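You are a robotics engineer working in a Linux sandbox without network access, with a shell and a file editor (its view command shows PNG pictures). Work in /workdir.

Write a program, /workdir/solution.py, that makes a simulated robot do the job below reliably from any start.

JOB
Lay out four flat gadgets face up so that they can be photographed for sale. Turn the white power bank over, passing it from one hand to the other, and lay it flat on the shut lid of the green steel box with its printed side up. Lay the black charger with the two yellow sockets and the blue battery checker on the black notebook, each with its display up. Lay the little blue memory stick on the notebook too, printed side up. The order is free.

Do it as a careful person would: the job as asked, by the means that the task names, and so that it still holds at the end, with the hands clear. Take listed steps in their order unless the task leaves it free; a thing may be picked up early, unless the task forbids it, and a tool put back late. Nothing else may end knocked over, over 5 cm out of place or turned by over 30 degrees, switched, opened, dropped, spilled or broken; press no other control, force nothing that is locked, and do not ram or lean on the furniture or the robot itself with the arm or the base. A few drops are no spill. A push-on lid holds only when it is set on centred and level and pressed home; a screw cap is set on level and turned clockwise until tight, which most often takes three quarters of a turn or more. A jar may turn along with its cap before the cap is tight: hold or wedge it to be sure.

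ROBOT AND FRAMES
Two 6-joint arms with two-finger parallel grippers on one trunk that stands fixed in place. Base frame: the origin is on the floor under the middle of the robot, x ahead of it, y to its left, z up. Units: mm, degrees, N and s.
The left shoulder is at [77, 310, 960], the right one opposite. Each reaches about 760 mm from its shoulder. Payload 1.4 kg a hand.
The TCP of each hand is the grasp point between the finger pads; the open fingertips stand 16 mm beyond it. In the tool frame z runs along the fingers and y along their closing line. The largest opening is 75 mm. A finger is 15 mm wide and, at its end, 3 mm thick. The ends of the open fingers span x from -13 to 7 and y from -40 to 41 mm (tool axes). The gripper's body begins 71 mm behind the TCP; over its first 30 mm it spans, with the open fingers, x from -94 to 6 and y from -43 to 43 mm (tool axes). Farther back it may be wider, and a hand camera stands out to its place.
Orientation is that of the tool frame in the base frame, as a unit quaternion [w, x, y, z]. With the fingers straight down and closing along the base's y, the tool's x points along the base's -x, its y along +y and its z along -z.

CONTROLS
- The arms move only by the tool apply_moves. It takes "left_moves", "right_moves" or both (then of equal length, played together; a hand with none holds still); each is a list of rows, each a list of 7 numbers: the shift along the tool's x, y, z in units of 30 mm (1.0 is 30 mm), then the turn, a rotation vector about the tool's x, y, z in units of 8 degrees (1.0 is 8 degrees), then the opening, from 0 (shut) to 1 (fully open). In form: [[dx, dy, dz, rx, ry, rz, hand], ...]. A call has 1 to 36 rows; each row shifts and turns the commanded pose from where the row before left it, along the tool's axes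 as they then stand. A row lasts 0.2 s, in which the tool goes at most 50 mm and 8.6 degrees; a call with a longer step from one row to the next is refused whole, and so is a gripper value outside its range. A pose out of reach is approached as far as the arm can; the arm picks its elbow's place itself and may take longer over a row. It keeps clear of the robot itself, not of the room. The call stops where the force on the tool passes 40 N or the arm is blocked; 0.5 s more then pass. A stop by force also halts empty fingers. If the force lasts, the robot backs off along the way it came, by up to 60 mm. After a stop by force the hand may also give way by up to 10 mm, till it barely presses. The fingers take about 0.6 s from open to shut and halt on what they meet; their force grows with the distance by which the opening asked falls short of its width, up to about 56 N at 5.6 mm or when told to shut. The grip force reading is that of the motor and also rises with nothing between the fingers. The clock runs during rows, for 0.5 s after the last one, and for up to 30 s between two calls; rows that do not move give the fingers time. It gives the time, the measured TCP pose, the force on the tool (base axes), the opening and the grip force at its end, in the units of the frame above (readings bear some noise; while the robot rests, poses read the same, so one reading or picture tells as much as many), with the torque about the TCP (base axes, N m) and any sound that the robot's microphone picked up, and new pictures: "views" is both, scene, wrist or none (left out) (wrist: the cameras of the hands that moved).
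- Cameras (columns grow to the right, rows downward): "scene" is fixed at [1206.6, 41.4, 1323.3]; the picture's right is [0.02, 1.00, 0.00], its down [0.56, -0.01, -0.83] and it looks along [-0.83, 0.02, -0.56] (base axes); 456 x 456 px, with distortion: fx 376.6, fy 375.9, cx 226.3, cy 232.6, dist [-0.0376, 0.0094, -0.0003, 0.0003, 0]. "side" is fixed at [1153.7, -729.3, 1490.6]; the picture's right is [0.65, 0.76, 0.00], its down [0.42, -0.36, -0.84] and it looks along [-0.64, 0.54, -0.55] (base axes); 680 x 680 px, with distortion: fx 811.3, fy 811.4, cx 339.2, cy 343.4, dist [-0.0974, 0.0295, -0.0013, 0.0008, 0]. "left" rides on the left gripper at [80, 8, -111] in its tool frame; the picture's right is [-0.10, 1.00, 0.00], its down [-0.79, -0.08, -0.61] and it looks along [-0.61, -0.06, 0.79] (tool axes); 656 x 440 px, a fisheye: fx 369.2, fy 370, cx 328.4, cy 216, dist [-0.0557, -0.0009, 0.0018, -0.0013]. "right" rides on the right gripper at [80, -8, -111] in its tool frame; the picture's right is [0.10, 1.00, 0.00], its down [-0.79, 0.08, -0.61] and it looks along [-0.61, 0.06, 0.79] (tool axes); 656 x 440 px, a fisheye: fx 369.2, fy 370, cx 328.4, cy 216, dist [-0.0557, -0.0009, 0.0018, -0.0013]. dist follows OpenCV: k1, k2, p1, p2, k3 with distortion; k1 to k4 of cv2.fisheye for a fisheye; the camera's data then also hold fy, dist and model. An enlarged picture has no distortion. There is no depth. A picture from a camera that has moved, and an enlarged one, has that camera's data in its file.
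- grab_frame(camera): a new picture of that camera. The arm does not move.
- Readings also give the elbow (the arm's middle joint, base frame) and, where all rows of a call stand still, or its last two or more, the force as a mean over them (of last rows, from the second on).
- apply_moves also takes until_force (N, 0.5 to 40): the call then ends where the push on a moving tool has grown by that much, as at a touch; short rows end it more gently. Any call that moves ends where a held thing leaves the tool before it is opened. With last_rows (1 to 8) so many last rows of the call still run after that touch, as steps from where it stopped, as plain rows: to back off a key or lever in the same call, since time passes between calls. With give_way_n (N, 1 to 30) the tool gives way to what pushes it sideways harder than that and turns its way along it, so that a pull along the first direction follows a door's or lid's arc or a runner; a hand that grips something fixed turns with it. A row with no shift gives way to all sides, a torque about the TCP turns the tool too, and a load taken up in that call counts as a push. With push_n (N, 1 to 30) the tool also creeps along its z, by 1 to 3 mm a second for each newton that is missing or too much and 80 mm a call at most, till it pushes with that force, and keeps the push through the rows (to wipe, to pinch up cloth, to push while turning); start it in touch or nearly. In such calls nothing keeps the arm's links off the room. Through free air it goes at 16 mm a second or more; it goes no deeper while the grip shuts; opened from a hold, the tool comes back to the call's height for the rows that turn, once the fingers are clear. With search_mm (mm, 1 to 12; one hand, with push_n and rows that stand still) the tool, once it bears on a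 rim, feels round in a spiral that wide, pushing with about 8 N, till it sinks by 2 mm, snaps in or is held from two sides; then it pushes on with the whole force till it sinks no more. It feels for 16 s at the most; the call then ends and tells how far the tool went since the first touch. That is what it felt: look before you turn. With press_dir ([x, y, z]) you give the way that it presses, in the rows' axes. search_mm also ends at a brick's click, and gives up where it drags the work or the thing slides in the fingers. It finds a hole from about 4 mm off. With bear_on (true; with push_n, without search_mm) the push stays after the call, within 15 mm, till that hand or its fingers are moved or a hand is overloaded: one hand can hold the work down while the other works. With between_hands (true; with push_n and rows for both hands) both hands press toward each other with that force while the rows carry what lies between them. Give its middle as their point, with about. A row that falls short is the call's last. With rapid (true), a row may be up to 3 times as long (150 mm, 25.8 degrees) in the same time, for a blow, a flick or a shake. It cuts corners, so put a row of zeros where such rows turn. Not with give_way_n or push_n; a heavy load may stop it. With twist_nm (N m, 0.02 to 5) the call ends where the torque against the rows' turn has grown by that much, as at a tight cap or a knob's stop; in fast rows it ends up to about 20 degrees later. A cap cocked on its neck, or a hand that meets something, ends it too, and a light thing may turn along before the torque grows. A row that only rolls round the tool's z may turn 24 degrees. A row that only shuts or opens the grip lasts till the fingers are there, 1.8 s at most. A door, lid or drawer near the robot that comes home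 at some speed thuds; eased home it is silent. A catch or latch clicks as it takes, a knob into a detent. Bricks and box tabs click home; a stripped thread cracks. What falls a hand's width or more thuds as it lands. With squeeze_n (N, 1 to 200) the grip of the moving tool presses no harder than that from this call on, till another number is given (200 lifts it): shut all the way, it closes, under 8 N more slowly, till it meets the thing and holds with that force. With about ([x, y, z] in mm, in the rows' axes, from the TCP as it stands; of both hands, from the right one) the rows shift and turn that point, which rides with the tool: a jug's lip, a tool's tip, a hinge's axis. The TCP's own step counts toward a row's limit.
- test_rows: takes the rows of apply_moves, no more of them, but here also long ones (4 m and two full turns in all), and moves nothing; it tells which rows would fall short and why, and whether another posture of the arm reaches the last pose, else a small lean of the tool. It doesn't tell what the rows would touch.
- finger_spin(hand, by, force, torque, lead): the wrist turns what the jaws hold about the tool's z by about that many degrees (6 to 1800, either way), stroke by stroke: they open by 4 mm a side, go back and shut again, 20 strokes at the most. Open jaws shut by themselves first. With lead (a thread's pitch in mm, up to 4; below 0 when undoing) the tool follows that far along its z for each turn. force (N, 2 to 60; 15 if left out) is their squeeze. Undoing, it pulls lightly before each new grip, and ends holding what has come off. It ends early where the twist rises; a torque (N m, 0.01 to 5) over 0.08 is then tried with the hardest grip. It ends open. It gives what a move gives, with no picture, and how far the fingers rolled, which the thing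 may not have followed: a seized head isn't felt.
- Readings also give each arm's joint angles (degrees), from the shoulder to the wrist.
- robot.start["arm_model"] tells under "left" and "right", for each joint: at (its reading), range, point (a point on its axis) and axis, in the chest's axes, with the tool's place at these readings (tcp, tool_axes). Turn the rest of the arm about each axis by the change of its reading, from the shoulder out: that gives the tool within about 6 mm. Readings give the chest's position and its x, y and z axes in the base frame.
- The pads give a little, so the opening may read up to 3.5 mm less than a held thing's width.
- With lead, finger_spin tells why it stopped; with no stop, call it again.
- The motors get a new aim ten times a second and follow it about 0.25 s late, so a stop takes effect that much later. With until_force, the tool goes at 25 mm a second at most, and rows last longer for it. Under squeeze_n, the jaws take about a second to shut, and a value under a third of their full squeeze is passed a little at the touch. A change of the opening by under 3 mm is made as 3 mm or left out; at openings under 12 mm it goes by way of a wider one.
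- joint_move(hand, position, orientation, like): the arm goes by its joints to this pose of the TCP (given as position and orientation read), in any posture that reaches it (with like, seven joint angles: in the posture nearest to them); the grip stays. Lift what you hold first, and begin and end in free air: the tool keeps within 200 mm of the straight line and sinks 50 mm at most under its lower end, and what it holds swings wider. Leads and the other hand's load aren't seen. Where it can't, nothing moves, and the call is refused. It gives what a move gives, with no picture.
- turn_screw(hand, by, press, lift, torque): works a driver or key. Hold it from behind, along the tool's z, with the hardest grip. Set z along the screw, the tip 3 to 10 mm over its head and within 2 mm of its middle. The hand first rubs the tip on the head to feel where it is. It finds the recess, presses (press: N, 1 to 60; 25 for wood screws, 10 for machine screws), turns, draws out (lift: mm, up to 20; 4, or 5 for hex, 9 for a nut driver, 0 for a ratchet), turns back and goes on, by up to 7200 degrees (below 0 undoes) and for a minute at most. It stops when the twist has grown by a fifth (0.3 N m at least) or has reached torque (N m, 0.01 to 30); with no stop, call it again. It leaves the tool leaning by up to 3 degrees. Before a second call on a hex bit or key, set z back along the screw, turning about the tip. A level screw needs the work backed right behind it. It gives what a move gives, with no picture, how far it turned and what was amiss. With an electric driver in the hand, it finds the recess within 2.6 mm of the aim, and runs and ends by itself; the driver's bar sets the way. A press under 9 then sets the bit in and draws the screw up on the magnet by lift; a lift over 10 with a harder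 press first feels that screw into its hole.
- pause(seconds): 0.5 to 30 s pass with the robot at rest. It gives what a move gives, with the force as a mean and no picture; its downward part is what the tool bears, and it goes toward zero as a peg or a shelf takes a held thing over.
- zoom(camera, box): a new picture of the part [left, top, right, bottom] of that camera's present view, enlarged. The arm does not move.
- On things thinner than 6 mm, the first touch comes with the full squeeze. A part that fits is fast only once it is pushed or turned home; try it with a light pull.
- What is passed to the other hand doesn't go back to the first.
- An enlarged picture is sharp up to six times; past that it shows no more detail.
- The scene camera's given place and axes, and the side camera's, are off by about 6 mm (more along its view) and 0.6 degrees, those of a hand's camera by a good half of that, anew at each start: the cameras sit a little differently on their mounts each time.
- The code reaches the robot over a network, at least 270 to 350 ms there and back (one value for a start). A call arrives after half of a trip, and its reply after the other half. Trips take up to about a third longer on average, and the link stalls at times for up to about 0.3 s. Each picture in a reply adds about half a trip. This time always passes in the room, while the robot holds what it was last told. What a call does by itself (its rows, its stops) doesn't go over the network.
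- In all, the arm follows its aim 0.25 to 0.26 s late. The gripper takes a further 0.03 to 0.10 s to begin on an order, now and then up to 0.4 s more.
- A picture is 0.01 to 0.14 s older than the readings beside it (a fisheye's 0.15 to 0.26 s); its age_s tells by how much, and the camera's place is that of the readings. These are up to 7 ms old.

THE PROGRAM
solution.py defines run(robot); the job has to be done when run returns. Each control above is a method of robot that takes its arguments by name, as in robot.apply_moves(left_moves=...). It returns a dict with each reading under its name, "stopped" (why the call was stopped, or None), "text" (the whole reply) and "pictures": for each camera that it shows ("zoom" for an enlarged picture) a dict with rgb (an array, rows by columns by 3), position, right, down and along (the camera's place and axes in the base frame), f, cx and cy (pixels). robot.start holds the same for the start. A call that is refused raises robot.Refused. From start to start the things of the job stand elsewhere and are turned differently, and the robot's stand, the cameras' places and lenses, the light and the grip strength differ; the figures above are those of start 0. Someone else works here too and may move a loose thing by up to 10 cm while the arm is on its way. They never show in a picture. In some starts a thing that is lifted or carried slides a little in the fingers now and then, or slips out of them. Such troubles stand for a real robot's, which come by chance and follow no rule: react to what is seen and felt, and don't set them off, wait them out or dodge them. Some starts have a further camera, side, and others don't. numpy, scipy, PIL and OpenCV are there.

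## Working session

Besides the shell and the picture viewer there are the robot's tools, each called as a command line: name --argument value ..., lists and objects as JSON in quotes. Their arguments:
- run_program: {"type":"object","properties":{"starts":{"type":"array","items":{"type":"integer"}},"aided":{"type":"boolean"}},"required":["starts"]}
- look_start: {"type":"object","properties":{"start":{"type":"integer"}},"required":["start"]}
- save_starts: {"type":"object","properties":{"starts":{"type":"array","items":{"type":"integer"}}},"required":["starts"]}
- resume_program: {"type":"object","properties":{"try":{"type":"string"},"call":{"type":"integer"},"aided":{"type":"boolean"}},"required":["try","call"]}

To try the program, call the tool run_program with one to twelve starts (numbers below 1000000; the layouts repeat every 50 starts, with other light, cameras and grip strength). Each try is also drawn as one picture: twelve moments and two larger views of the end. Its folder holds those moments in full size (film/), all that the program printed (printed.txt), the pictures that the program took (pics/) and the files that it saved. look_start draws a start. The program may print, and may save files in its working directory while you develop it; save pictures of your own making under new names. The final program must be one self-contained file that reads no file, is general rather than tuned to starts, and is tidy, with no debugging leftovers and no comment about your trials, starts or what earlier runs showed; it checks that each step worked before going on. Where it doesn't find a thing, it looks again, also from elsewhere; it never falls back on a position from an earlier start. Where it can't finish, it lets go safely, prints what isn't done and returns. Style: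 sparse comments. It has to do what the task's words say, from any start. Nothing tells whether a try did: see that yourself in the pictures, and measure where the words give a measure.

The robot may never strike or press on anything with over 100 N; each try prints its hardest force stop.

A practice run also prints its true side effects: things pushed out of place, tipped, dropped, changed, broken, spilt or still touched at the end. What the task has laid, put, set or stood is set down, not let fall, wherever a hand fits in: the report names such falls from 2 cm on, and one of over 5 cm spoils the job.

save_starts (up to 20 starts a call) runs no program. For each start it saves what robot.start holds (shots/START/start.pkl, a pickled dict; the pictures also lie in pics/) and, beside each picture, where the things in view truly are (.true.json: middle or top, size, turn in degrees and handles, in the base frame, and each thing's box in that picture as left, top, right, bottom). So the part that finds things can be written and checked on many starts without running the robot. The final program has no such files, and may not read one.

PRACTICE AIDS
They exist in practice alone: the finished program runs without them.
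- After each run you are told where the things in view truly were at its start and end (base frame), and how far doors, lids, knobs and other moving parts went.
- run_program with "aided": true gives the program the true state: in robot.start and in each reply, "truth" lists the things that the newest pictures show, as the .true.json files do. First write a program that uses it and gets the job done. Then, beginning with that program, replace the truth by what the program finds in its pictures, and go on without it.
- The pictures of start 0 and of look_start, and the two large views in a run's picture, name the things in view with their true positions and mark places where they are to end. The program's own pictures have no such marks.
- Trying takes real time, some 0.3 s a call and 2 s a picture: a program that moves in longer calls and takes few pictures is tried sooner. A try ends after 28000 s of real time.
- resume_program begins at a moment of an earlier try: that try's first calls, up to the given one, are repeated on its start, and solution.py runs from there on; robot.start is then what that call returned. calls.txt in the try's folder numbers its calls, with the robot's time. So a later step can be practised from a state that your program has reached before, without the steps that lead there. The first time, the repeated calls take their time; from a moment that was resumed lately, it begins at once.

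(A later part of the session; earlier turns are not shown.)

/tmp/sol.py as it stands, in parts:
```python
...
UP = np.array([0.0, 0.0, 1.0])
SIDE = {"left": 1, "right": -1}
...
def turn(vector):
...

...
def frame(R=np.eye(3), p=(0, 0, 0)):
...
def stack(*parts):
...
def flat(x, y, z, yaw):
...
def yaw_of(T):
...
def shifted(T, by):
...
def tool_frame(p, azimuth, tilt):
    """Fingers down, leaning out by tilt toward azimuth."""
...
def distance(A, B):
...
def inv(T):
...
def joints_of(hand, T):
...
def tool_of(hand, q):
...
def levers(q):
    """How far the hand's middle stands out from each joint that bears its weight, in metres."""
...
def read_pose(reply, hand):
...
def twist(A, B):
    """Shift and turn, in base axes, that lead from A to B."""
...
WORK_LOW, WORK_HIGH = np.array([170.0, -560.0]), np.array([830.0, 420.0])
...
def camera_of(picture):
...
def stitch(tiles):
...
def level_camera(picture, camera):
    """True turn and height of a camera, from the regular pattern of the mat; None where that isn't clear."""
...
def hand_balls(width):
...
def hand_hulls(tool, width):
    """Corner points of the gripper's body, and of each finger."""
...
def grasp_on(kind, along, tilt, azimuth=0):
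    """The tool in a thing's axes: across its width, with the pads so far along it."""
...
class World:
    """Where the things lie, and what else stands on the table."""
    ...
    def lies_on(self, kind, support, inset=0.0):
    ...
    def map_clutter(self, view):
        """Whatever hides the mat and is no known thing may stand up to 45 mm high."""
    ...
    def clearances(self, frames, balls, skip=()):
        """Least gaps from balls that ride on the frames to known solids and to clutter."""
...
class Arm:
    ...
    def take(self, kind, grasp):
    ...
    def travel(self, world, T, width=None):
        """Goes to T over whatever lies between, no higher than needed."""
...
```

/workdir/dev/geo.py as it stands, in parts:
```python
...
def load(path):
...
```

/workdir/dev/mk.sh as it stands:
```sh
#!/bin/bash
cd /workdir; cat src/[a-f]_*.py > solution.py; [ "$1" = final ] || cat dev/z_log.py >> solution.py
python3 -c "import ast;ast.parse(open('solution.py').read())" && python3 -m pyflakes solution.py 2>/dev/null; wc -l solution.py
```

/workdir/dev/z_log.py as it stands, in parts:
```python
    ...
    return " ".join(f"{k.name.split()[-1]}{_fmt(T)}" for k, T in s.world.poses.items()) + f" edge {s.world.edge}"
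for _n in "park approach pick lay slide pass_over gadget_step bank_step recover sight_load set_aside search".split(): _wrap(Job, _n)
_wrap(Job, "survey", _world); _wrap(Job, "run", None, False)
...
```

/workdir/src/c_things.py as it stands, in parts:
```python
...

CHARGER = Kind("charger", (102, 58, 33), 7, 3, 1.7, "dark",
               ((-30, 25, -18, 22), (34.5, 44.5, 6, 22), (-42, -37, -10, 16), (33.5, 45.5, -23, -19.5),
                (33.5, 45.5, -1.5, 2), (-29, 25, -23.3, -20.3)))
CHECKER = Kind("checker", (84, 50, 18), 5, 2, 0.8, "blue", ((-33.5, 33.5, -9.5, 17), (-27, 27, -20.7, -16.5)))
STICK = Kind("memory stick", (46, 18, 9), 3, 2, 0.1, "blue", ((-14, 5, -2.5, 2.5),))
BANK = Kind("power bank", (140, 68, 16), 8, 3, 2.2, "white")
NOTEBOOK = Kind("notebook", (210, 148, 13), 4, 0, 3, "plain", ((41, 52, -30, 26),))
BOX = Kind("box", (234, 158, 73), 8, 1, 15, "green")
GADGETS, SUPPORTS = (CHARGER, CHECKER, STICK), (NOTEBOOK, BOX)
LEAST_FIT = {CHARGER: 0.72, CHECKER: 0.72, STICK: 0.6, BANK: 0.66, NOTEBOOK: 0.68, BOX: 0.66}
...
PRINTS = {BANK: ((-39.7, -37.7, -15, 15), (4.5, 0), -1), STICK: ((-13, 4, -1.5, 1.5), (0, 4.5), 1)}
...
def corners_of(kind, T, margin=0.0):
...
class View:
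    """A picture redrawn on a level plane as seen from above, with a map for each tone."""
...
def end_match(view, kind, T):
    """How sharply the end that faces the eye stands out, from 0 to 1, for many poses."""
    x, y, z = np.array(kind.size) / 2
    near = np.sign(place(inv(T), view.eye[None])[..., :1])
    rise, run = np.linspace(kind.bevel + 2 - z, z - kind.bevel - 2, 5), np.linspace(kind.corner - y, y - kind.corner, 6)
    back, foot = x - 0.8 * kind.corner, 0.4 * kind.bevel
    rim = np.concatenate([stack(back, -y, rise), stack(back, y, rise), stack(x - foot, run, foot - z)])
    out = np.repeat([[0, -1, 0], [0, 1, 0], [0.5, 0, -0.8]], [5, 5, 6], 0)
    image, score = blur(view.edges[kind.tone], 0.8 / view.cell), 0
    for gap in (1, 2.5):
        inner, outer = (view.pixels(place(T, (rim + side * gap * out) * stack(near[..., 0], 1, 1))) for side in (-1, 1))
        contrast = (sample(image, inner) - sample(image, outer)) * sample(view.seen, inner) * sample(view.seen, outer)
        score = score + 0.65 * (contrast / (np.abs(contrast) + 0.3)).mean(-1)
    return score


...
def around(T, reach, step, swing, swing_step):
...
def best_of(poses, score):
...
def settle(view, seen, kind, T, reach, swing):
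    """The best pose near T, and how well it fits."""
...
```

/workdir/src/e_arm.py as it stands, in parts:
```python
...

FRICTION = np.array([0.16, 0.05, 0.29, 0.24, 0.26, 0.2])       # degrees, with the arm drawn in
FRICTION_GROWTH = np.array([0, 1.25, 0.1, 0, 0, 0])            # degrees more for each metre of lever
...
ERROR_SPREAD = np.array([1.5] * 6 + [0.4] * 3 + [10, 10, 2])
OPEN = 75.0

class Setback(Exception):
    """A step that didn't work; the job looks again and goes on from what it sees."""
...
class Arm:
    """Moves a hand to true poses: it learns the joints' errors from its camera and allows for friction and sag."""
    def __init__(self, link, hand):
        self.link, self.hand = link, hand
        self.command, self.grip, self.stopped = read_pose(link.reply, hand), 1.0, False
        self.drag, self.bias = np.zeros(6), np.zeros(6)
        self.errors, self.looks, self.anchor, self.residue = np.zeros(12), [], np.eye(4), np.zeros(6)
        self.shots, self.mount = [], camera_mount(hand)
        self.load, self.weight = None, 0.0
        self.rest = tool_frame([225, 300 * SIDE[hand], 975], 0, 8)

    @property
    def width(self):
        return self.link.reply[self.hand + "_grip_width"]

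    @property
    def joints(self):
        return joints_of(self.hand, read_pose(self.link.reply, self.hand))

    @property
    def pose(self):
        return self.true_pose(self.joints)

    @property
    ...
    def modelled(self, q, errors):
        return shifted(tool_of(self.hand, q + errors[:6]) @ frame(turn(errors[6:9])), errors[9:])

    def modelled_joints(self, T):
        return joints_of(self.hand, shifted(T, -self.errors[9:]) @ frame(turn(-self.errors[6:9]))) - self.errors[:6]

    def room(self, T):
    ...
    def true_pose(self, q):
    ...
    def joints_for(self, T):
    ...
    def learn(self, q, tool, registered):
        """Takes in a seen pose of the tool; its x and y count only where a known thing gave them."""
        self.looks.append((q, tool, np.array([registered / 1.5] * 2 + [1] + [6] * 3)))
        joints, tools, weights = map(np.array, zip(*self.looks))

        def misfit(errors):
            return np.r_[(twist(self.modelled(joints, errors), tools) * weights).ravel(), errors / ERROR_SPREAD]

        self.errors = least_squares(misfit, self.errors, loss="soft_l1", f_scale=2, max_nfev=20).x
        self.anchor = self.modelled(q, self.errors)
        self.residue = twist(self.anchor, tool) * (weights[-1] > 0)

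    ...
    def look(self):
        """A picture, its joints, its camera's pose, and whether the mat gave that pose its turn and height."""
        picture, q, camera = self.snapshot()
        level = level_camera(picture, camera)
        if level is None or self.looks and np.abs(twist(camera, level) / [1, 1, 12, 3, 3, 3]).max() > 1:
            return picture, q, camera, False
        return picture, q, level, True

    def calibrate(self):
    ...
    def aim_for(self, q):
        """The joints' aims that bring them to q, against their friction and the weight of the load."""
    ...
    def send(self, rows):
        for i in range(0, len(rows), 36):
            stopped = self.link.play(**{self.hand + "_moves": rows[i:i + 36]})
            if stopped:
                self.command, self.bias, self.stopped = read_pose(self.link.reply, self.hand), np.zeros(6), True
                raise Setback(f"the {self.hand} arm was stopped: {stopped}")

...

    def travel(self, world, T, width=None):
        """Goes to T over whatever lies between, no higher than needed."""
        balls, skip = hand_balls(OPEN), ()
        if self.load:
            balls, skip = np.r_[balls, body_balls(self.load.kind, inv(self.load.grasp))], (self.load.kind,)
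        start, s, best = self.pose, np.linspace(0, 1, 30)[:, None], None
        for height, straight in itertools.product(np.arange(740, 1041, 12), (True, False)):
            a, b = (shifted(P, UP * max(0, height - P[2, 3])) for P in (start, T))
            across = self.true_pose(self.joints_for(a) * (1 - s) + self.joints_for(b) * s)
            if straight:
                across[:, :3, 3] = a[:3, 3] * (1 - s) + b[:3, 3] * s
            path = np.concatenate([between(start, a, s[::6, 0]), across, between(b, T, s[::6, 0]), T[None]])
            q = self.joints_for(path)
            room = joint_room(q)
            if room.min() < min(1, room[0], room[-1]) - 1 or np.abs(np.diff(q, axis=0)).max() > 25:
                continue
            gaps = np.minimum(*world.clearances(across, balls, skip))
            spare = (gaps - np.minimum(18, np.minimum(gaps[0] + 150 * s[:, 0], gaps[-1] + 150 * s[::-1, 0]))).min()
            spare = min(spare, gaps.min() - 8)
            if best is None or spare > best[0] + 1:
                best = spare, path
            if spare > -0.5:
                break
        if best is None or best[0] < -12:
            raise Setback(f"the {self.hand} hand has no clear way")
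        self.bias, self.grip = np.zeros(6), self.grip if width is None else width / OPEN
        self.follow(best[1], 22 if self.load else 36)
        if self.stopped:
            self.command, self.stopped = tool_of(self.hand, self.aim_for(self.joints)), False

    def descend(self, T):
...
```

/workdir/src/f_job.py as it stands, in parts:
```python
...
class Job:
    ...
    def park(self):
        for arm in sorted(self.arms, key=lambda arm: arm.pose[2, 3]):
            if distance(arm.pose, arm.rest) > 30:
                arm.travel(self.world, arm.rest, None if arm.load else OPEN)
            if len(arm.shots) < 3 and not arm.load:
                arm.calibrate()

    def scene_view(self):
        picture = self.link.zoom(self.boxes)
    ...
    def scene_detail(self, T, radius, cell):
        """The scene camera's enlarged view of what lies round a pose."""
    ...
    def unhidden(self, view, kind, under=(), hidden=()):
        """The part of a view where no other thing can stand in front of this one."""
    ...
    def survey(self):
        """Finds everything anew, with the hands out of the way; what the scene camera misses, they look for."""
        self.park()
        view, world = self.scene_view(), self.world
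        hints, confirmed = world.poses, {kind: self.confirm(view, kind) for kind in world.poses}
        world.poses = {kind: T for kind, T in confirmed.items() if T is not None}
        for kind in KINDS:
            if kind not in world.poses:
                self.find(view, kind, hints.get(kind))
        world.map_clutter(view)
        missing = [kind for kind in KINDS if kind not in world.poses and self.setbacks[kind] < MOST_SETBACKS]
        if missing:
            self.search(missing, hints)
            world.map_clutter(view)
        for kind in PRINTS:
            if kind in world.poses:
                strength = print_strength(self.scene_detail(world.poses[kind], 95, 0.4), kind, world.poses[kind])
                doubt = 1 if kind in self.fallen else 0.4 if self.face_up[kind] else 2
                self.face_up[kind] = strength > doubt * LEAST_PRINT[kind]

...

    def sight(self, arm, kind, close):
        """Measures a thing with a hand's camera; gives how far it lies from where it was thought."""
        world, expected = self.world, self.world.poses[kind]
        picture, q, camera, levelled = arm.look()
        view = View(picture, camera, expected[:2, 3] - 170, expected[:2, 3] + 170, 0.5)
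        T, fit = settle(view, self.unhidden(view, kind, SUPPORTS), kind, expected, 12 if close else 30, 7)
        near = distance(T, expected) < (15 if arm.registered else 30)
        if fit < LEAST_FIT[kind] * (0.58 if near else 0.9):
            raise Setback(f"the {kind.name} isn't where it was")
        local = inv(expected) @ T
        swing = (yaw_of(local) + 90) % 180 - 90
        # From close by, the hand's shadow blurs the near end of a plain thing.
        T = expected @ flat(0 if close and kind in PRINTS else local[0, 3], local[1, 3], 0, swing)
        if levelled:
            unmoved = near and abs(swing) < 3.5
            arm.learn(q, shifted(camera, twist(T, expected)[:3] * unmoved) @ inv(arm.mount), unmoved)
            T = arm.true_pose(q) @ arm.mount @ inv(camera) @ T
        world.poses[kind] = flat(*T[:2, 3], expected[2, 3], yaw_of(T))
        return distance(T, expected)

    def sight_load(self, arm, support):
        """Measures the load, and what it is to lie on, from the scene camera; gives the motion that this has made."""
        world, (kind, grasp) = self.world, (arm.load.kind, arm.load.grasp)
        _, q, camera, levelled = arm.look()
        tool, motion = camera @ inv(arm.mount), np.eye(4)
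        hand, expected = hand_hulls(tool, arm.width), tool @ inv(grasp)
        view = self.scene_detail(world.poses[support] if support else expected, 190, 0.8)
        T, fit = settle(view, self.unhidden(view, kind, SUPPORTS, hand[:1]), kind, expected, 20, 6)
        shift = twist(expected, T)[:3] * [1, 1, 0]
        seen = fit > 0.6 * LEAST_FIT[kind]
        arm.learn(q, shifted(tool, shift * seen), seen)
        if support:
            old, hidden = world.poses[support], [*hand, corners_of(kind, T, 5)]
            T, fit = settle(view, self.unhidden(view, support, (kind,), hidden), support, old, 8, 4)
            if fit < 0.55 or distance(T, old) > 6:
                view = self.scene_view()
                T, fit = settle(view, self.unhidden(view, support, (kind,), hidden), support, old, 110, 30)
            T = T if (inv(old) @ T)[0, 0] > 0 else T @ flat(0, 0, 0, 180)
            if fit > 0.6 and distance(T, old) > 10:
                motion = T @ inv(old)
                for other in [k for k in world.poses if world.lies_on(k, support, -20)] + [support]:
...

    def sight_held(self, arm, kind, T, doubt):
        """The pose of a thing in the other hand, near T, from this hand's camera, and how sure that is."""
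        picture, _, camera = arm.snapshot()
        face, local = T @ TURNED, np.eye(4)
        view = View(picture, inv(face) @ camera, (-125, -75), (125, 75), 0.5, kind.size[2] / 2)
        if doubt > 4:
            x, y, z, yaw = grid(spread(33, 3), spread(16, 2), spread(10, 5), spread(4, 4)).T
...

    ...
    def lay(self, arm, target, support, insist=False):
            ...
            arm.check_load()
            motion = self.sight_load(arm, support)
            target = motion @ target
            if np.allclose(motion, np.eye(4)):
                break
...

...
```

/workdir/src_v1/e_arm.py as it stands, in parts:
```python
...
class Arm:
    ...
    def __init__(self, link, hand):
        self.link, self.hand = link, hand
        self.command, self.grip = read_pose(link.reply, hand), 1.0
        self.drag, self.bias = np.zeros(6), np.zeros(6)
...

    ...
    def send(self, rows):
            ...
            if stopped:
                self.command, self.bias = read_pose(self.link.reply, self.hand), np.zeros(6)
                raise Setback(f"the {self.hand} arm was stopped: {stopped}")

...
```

```bash
cd /workdir; python3 - <<'EOF'
def sub(p,a,b,n=1):
    s=open(p).read(); assert s.count(a)>=1,(p,a); assert n==0 or s.count(a)==n,(p,a,s.count(a)); open(p,'w').write(s.replace(a,b))
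p='src/e_arm.py'
s=open(p).read(); a=s.index('FRICTION = '); b=s.index('OPEN = 75.0')
open(p,'w').write(s[:a]+'''FRICTION = np.array([0.18, 0.15, 0.08, 0.23, 0.29, 0.24])   # degrees, with the arm drawn in
FRICTION_GROWTH = 1.25                                      # degrees more for each metre of lever
FLEX = np.array([0, 2.0, 0, 3.5, 0, 0])                     # unread degrees for each metre of lever
STIFFNESS = np.array([1.4, 1.4, 1.4, 0.2, 0.22, 0.22])      # N m a degree
# An arm's errors: of its six joints, of the tool's turn, and of its place among the things.
ERROR_MEAN = np.r_[0, -0.95, 0.5, -0.95, np.zeros(8)]
ERROR_SPREAD = np.array([1, 0.4, 0.4, 2.2, 1.8, 1.8, 0.5, 0.6, 0.5, 12, 8, 1.5])
'''+s[b:])
sub(p,'''self.command, self.grip, self.stopped = read_pose(link.reply, hand), 1.0, False''','''self.command, self.grip = read_pose(link.reply, hand), 1.0''')
sub(p,'''        self.errors, self.looks, self.anchor, self.residue = np.zeros(12), [], np.eye(4), np.zeros(6)
''','''        self.errors, self.spread, self.looks = ERROR_MEAN, np.diag(ERROR_SPREAD), []
        self.anchor, self.residue = np.eye(4), np.zeros(6)
''')
sub(p,'''        return shifted(tool_of(self.hand, q + errors[:6]) @ frame(turn(errors[6:9])), errors[9:])
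''','''        joints, tool, offset = np.split(errors, [6, 9], -1)
        return shifted(tool_of(self.hand, q + joints + FLEX * levers(q)) @ frame(turn(tool)), offset)
''')
sub(p,'''        return joints_of(self.hand, shifted(T, -self.errors[9:]) @ frame(turn(-self.errors[6:9]))) - self.errors[:6]
''','''        joints, tool, offset = np.split(self.errors, [6, 9])
        q = joints_of(self.hand, shifted(T, -offset) @ frame(turn(-tool))) - joints
        return q - FLEX * levers(q)

    def doubt(self, q):
        """How far the tool may be shifted and turned from where the model has it."""
        return np.linalg.norm(twist(self.modelled(q, self.errors), self.modelled(q, self.errors + self.spread)), axis=0)
''')
sub(p,'''            return np.r_[(twist(self.modelled(joints, errors), tools) * weights).ravel(), errors / ERROR_SPREAD]

        self.errors = least_squares(misfit, self.errors, loss="soft_l1", f_scale=2, max_nfev=20).x
''','''            seen = twist(self.modelled(joints, errors), tools) * weights
            return np.r_[seen.ravel(), (errors - ERROR_MEAN) / ERROR_SPREAD]

        fit = least_squares(misfit, self.errors, loss="soft_l1", f_scale=2, max_nfev=20)
        self.errors, self.spread = fit.x, np.linalg.cholesky(np.linalg.inv(fit.jac.T @ fit.jac)).T
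''')
sub(p,'''[1] + [6] * 3)))''','''[1] + [5] * 3)))''')
sub(p,'''        if level is None or self.looks and np.abs(twist(camera, level) / [1, 1, 12, 3, 3, 3]).max() > 1:''','''        if level is None or np.any(np.abs(twist(camera, level)) > 3 * self.doubt(q) + [1, 1, 4, 1, 1, 1]):''')
sub(p,'''self.command, self.bias, self.stopped = read_pose(self.link.reply, self.hand), np.zeros(6), True''','''self.command, self.bias = read_pose(self.link.reply, self.hand), np.zeros(6)''')
sub(p,'''        if self.stopped:
            self.command, self.stopped = tool_of(self.hand, self.aim_for(self.joints)), False
''','')
sub(p,'''    @property
    def registered(self):
        return any(weights[0] > 0 for _, _, weights in self.looks)

''','')
p='src/c_things.py'
sub(p,'7, 3, 1.7, "dark"','7, 3, 2.4, "dark"'); sub(p,'5, 2, 0.8, "blue"','5, 2, 0.9, "blue"'); sub(p,'8, 3, 2.2, "white"','8, 3, 2.5, "white"')
sub(p,'''    back, foot = x - 0.8 * kind.corner, 0.4 * kind.bevel
    rim = np.concatenate([stack(back, -y, rise), stack(back, y, rise), stack(x - foot, run, foot - z)])''','''    back, foot, shadow = x - 0.8 * kind.corner, 0.4 * kind.bevel, 6.5 if kind.tone == "dark" else 0
    rim = np.concatenate([stack(back, -y, rise), stack(back, y, rise), stack(x - foot + shadow, run, foot - z)])''')
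EOF
cd dev; cat > f4.py <<'EOF'
from lib import *
class L: reply={h+k:v for h in SIDE for k,v in (('_orientation',[0,0,1,0]),('_position',[300,0,900]))}
for f in sorted(glob.glob('/workdir/runs/01[2-9]*/looks.pkl')):
    d=pickle.load(open(f,'rb'))
    for h in SIDE:
        arm=Arm(L,h); worst=[]
        for q,T,w in d['arms'][h][2]:
            m=[l for l in d['looks'] if l['hand']==h and np.allclose(l['q'],q)]
            if not m: continue
            P=arm.true_pose(q)@d['arms'][h][0]; C=T@d['arms'][h][0]; dv=twist(P,C)[2:]; lim=3*arm.doubt(q)[2:]+[4,1,1,1]
            r=np.abs(dv/lim).max()
            if r>0.55: print(f.split('/')[-2],h,m[0]['n'],bool(m[0]['load']),dv,lim)
            if r<1: arm.learn(q,T,w[0]>0 and not m[0]['load'])
        print('   ',arm.doubt(q),arm.errors)
EOF
python3 f4.py;  python3 s1.py | grep charger | cut -c1-110 | head -20
```

```text
    [2.61 1.94 0.46 0.12 0.09 0.08] [ 0.33 -1.16  0.4   1.63 -0.56  1.76  0.08 -0.89  0.13  0.78  0.44  0.48]
012_start26 right 39 False [-4.33 -0.72 -0.23 -0.07] [5.67 1.63 1.44 1.38]
    [0.54 0.5  0.4  0.09 0.08 0.06] [ -1.03  -0.85   0.06  -2.26   2.38   1.27  -0.15  -0.48   0.05 -12.44  -2.45   0.08]
012_start51 left 39 True [ 3.83 -0.18 -0.3  -0.45] [6.09 1.8  1.51 1.29]
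    [3.41 1.32 0.44 0.09 0.08 0.08] [  1.4   -0.71   0.38  -1.96  -0.43   0.27   1.11   0.99   0.04 -18.63   9.21   0.22]
012_start51 right 119 True [0.36 0.01 0.23 0.77] [5.59 1.5  1.52 1.23]
    [0.57 0.48 0.4  0.08 0.07 0.05] [  0.1   -0.79   0.17  -1.56  -1.49  -0.14  -0.3    0.44  -0.16 -16.35  12.25   0.36]
    [12.37  9.42  0.83  0.16  0.13  0.1 ] [ 0.06 -1.28  0.07 -3.7   0.24  0.61  0.01 -0.26  0.05  0.    0.    1.05]
012_start58 right 73 False [ 0.95  1.02 -1.33 -0.06] [5.72 1.88 1.89 1.65]
    [0.48 0.44 0.34 0.07 0.06 0.04] [-0.36 -1.37  1.33 -3.84  0.34  0.24 -0.08 -0.29  0.21 -5.51 -1.24  2.07]
    [12.31  8.85  0.77  0.17  0.1   0.1 ] [-0.42 -1.06  0.11  1.   -0.08  2.15  0.02 -0.02  0.14  0.    0.    1.32]
    [0.51 0.52 0.34 0.08 0.06 0.05] [ 0.4  -1.02  0.49 -2.06 -2.48  2.66 -0.08 -0.24 -0.49 -7.05 -3.2   0.15]
    [12.31  9.4   0.85  0.17  0.1   0.1 ] [-0.05 -1.15  0.08  0.05  2.05 -2.52 -0.15 -0.   -0.16  0.    0.    1.41]
012_start73 right 48 False [ 5.5  -0.51  0.3   0.05] [7.73 2.91 2.95 1.7 ]
012_start73 right 104 False [-3.62 -0.71 -0.01 -0.07] [5.73 1.26 1.23 1.2 ]
    [0.5  0.47 0.36 0.08 0.08 0.05] [ 0.73 -0.72  0.76  2.66 -2.54 -3.05  0.36 -0.12  0.17 17.59  0.11 -0.69]
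    [1.77 2.   0.47 0.11 0.09 0.08] [ 0.31 -1.38  0.47  1.63 -0.67  1.85  0.4  -1.03  0.13  5.48 -2.86 -0.38]
012_start76 right 50 True [12.7   0.94 -2.02  0.33] [7.63 1.44 1.31 1.34]
    [0.49 0.42 0.3  0.06 0.06 0.05] [ -0.93  -0.85   0.25  -2.73   2.14   1.31   0.04  -0.13  -0.24 -12.17  -6.18   0.28]
26 65 charger t39   face 1.12 end 0.84 false 0.44 [-1.52  0.06]
26 67 charger t40 C face 1.03 end 0.87 false 0.32 [-2.51 -0.01]
51 82 charger t46   face 0.61 end 0.84 false 0.30 [0.04 0.01]
51 84 charger t45 C face 0.38 end 0.91 false 0.34 [-6.02 -0.99]
51 97 charger t45   face 0.52 end 0.82 false 0.33 [-1.48  0.24]
51 99 charger t45 C face 0.35 end 0.92 false 0.34 [-5.73 -0.53]
51 135 charger t45   face 1.08 end 0.88 false 0.32 [-3.27 -0.43]
51 137 charger t45 C face 0.92 end 0.91 false 0.30 [-4.56 -0.01]
58 73 charger t43   face 0.46 end 0.67 false 0.25 [-5.51 -1.1 ]
58 75 charger t45 C face 0.25 end 0.89 false 0.29 [-5.7  2.3]
58 90 charger t40   face 0.37 end 0.86 false 0.31 [-4.31 -0.63]
58 132 charger t45   face 0.29 end 0.76 false 0.35 [ 2.55 -0.24]
58 147 charger t40   face 0.31 end 0.87 false 0.36 [6.57 0.44]
58 187 charger t45   face 0.49 end 0.64 false 0.27 [6.33 0.6 ]
58 189 charger t45 C face 0.25 end 0.91 false 0.29 [ 5.98 -0.23]
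58 204 charger t40   face 0.54 end 0.88 false 0.29 [6.23 0.28]
58 206 charger t39 C face 0.29 end 0.91 false 0.41 [ 5.97 -0.32]
65 74 charger t34   face 0.82 end 0.59 false 0.68 [-4.3  -0.51]
65 76 charger t34 C face 0.66 end 0.69 false 0.72 [-4.31 -0.71]
73 77 charger t33   face 1.05 end 0.54 false 0.64 [-3.46  0.22]
```

```bash
cd /workdir; cat > dev/ed.py <<'EOF'
def sub(p,a,b,n=1):
    p='/workdir/src/'+p; s=open(p).read(); assert s.count(a)>=1,(p,a); assert n==0 or s.count(a)==n,(p,a,s.count(a)); open(p,'w').write(s.replace(a,b))
def cut(p,a,b,new):
    p='/workdir/src/'+p; s=open(p).read(); i=s.index(a); j=s.index(b,i); open(p,'w').write(s[:i]+new+s[j:])
EOF
cd dev; python3 - <<'EOF'
from ed import *
sub('c_things.py','''    back, foot, shadow = x - 0.8 * kind.corner, 0.4 * kind.bevel, 6.5 if kind.tone == "dark" else 0
    rim = np.concatenate([stack(back, -y, rise), stack(back, y, rise), stack(x - foot + shadow, run, foot - z)])''','''    back, foot = x - 0.8 * kind.corner, 0.4 * kind.bevel
    rim = np.concatenate([stack(back, -y, rise), stack(back, y, rise), stack(x - foot, run, foot - z)])''')
sub('e_arm.py','[1, 1, 4, 1, 1, 1]','[1, 1, 5, 1, 1, 1]')
p='f_job.py'
sub(p,'''            if len(arm.shots) < 3 and not arm.load:
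                arm.calibrate()

''','''
    def register(self, arm):
        """Ties a parked arm to the scene by the gadget that its camera sees best."""
        picture, q, camera, levelled = arm.look()
        if levelled:
            view, shifts = View(picture, camera, WORK_LOW, WORK_HIGH, 1.0), [(0, np.zeros(3))]
            for kind in set(GADGETS) & set(self.world.poses):
                known = self.world.poses[kind]
                T, fit = settle(view, self.unhidden(view, kind), kind, known, 45, 0)
                shifts.append((fit - LEAST_FIT[kind], twist(T, known)[:3]))
            margin, shift = max(shifts, key=lambda item: item[0])
            arm.learn(q, shifted(camera, shift) @ inv(arm.mount), margin > 0)

''')
sub(p,'''        world.map_clutter(view)
        missing =''','''        world.map_clutter(view)
        for arm in self.arms:
            if len(arm.shots) < 3 and not arm.load:
                self.register(arm)
        missing =''')
cut(p,'    def sight(self','    def sight_held','''    def sight(self, arm, kind, close):
        """Measures a thing with a hand's camera; gives how far it lies from where it was thought."""
        world, expected = self.world, self.world.poses[kind]
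        picture, q, camera, levelled = arm.look()
        view = View(picture, camera, expected[:2, 3] - 170, expected[:2, 3] + 170, 0.5)
        slack = 11 + 1.5 * np.linalg.norm(arm.doubt(q)[:2])
        reach = slack if close else slack + 15
        T, fit = settle(view, self.unhidden(view, kind, SUPPORTS), kind, expected, reach, 7)
        # The hand's shadow blurs how far off a plain thing is; a face that glares leaves only the near end to go by.
        sideways = close and kind in PRINTS
        if kind not in PRINTS and fit < LEAST_FIT[kind]:
            end, score = best_of(around(expected, reach, 0.75, 0, 1), lambda P: end_match(view, kind, P))
            if score > max(fit, 0.6):
                T, fit, sideways = end, score, True
        near = distance(T, expected) < slack + 6 * sideways
        if fit < LEAST_FIT[kind] * (0.62 if near else 0.9):
            raise Setback(f"the {kind.name} isn't where it was")
        local = inv(expected) @ T
        swing = (yaw_of(local) + 90) % 180 - 90
        T = expected @ flat(0 if sideways and near else local[0, 3], local[1, 3], 0, swing)
        if levelled:
            unmoved = near and abs(swing) < 3.5
            arm.learn(q, shifted(camera, twist(T, expected)[:3] * unmoved) @ inv(arm.mount), unmoved)
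            T = arm.true_pose(q) @ arm.mount @ inv(camera) @ T
        world.poses[kind] = flat(*T[:2, 3], expected[2, 3], yaw_of(T))
        return distance(T, expected)

    def follow_support(self, arm, support):
        """Checks from the scene camera that what the load is to lie on hasn't been moved; gives its motion."""
        world, old, kind = self.world, self.world.poses[support], arm.load.kind
        hidden = [*hand_hulls(arm.pose, arm.width), corners_of(kind, arm.pose @ inv(arm.load.grasp), 8)]
        view = self.scene_detail(old, 190, 0.8)
        T, fit = settle(view, self.unhidden(view, support, (kind,), hidden), support, old, 8, 4)
        if fit < 0.55 or distance(T, old) > 6:
            view = self.scene_view()
            T, fit = settle(view, self.unhidden(view, support, (kind,), hidden), support, old, 110, 30)
        if fit < 0.6 or distance(T, old) < 10:
            return np.eye(4)
        motion = T @ flat(0, 0, 0, 0 if (inv(old) @ T)[0, 0] > 0 else 180) @ inv(old)
        for other in [k for k in world.poses if world.lies_on(k, support, -20)] + [support]:
            world.poses[other] = motion @ world.poses[other]
        return motion

''')
sub(p,'''            motion = self.sight_load(arm, support)
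''','''            arm.calibrate()
            motion = self.follow_support(arm, support) if support else np.eye(4)
''')
EOF
sed -i 's/recover sight_load set_aside/recover follow_support register set_aside/' z_log.py
cat > t5.py <<'EOF'
from lib import *
class L: reply={h+k:v for h in SIDE for k,v in (('_orientation',[0,0,1,0]),('_position',[300,0,900]))}
w=World(); w.poses={BOX:flat(466.6,297.1,756.5,0),NOTEBOOK:flat(680.8,-31.3,726.5,-5.2),BANK:flat(477,139.9,728,-2.8),CHECKER:flat(635.3,19.4,742,-4.7),CHARGER:flat(675.3,-61.4,749.5,-5.7),STICK:flat(532.8,-257.6,724.5,-44)}
arm=Arm(L,'right'); A=tool_frame([515.9,-241.5,758],-44.7,40); B=tool_frame([584.7,-94.2,792],84.8,40)
print(arm.joints_for(A),arm.joints_for(B))
for h in (0,30,60,90): print(h,arm.room(shifted(A,h*UP)),arm.room(shifted(B,h*UP)))
s=np.linspace(0,1,10)[:,None]
P=arm.true_pose(arm.joints_for(shifted(A,60*UP))*(1-s)+arm.joints_for(shifted(B,30*UP))*s); print(P[:,:3,3]); print(w.clearances(P,hand_balls(75),(STICK,))[0])
EOF
python3 t5.py
```

```text
[ 15.23  43.85 101.53  12.19 -33.8   52.92] [ 14.39  68.32  43.53  52.65  37.27 -65.08]
0 31.10999571712562 7.90987966663652
30 30.728734770509618 6.297503317957107
60 30.036614082522618 3.5241567373896068
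90 29.031054424178016 -4.2
[[ 515.86 -241.51  817.97]
 [ 522.59 -223.85  812.68]
 [ 529.25 -207.63  809.53]
 [ 536.34 -192.48  807.94]
 [ 544.06 -177.85  807.43]
 [ 552.38 -163.11  807.77]
 [ 561.04 -147.67  809.01]
 [ 569.63 -131.1   811.42]
 [ 577.67 -113.23  815.53]
 [ 584.66  -94.21  821.97]]
[103.59 113.5   98.75  85.8   77.3   73.64  73.22  62.56  43.98  41.06]
```

```bash
cd /workdir/dev; cat >> t5.py <<'EOF'
t=[load(f[:-4]) for f in sorted(glob.glob('/workdir/runs/012_start76/pics/*_zoom.png'))[:6]]; p=stitch(t); cam=level_camera(p,camera_of(t[0]))
v=View(p,cam,WORK_LOW-[60,0],WORK_HIGH,1)
w0=World(); w0.poses=dict(w.poses); w0.poses[CHECKER]=flat(421.6,60.8,729,-7); w0.poses[CHARGER]=flat(477.5,-117.8,736.5,-18.6); w0.map_clutter(v); w.clutter=w0.clutter
print(w.clearances(P,hand_balls(75),(STICK,)))
Arm.pose=property(lambda s:A); Arm.follow=lambda s,path,speed:print(path[::4,:3,3])
arm.take(STICK,grasp_on(STICK,-14,40)); arm.travel(w,B)
EOF
python3 t5.py | tail -16; grep -n "plan_gadget" ../runs/012_start76/log.txt | sed -n 8,9p | cut -c1-250
```

```text
 [ 569.63 -131.1   811.42]
 [ 577.67 -113.23  815.53]
 [ 584.66  -94.21  821.97]]
[103.59 113.5   98.75  85.8   77.3   73.64  73.22  62.56  43.98  41.06]
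(array([103.59, 113.5 ,  98.75,  85.8 ,  77.3 ,  73.64,  73.22,  62.56,  43.98,  41.06]), array([43.92, 43.57, 44.07, 35.1 , 32.68, 28.1 , 27.67, 36.01, 54.7 , 62.59]))
[[ 515.9  -241.5   758.  ]
 [ 515.9  -241.5   812.62]
 [ 523.02 -226.26  824.  ]
 [ 532.51 -205.94  824.  ]
 [ 542.   -185.63  824.  ]
 [ 551.49 -165.31  824.  ]
 [ 560.98 -144.99  824.  ]
 [ 570.47 -124.68  824.  ]
 [ 579.96 -104.36  824.  ]
 [ 584.7   -94.2   817.38]
 [ 584.7   -94.2   792.  ]]
338: 183  265.3     plan_gadget((left, right), (memory stick)) -> Carry(memory stick,right,cost 23.5,to [580.9 -70.3 737.5 y84.8],grasp <-14.8 0.0 13.2 az180.0 t20.0 r0.0>,notebook) 
```

```bash
cd /workdir/dev; python3 - <<'EOF'
from ed import *
p='e_arm.py'
sub(p,'''            a, b = (shifted(P, UP * max(0, height - P[2, 3])) for P in (start, T))
''','''            a, b = self.raised(start, height), self.raised(T, height)
''')
sub(p,'''    def travel(self, world, T, width=None):''','''    def raised(self, T, height):
        """T lifted toward a height, as far as the arm reaches."""
        poses = shifted(T, np.linspace(0, max(0, height - T[2, 3]), 20)[:, None] * UP)
        room = self.room(poses)
        return poses[np.cumprod(room >= min(1, room[0])).sum() - 1]

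    def travel(self, world, T, width=None):''')
EOF
python3 t5.py | tail -11; ./mk.sh
```

```text
[[ 515.9  -241.5   758.  ]
 [ 515.9  -241.5   812.62]
 [ 523.02 -226.26  824.  ]
 [ 532.51 -205.94  824.  ]
 [ 542.   -185.63  824.  ]
 [ 551.49 -165.31  824.  ]
 [ 560.98 -144.99  824.  ]
 [ 570.47 -124.68  824.  ]
 [ 579.96 -104.36  824.  ]
 [ 584.7   -94.2   817.38]
 [ 584.7   -94.2   792.  ]]
1765 solution.py
```

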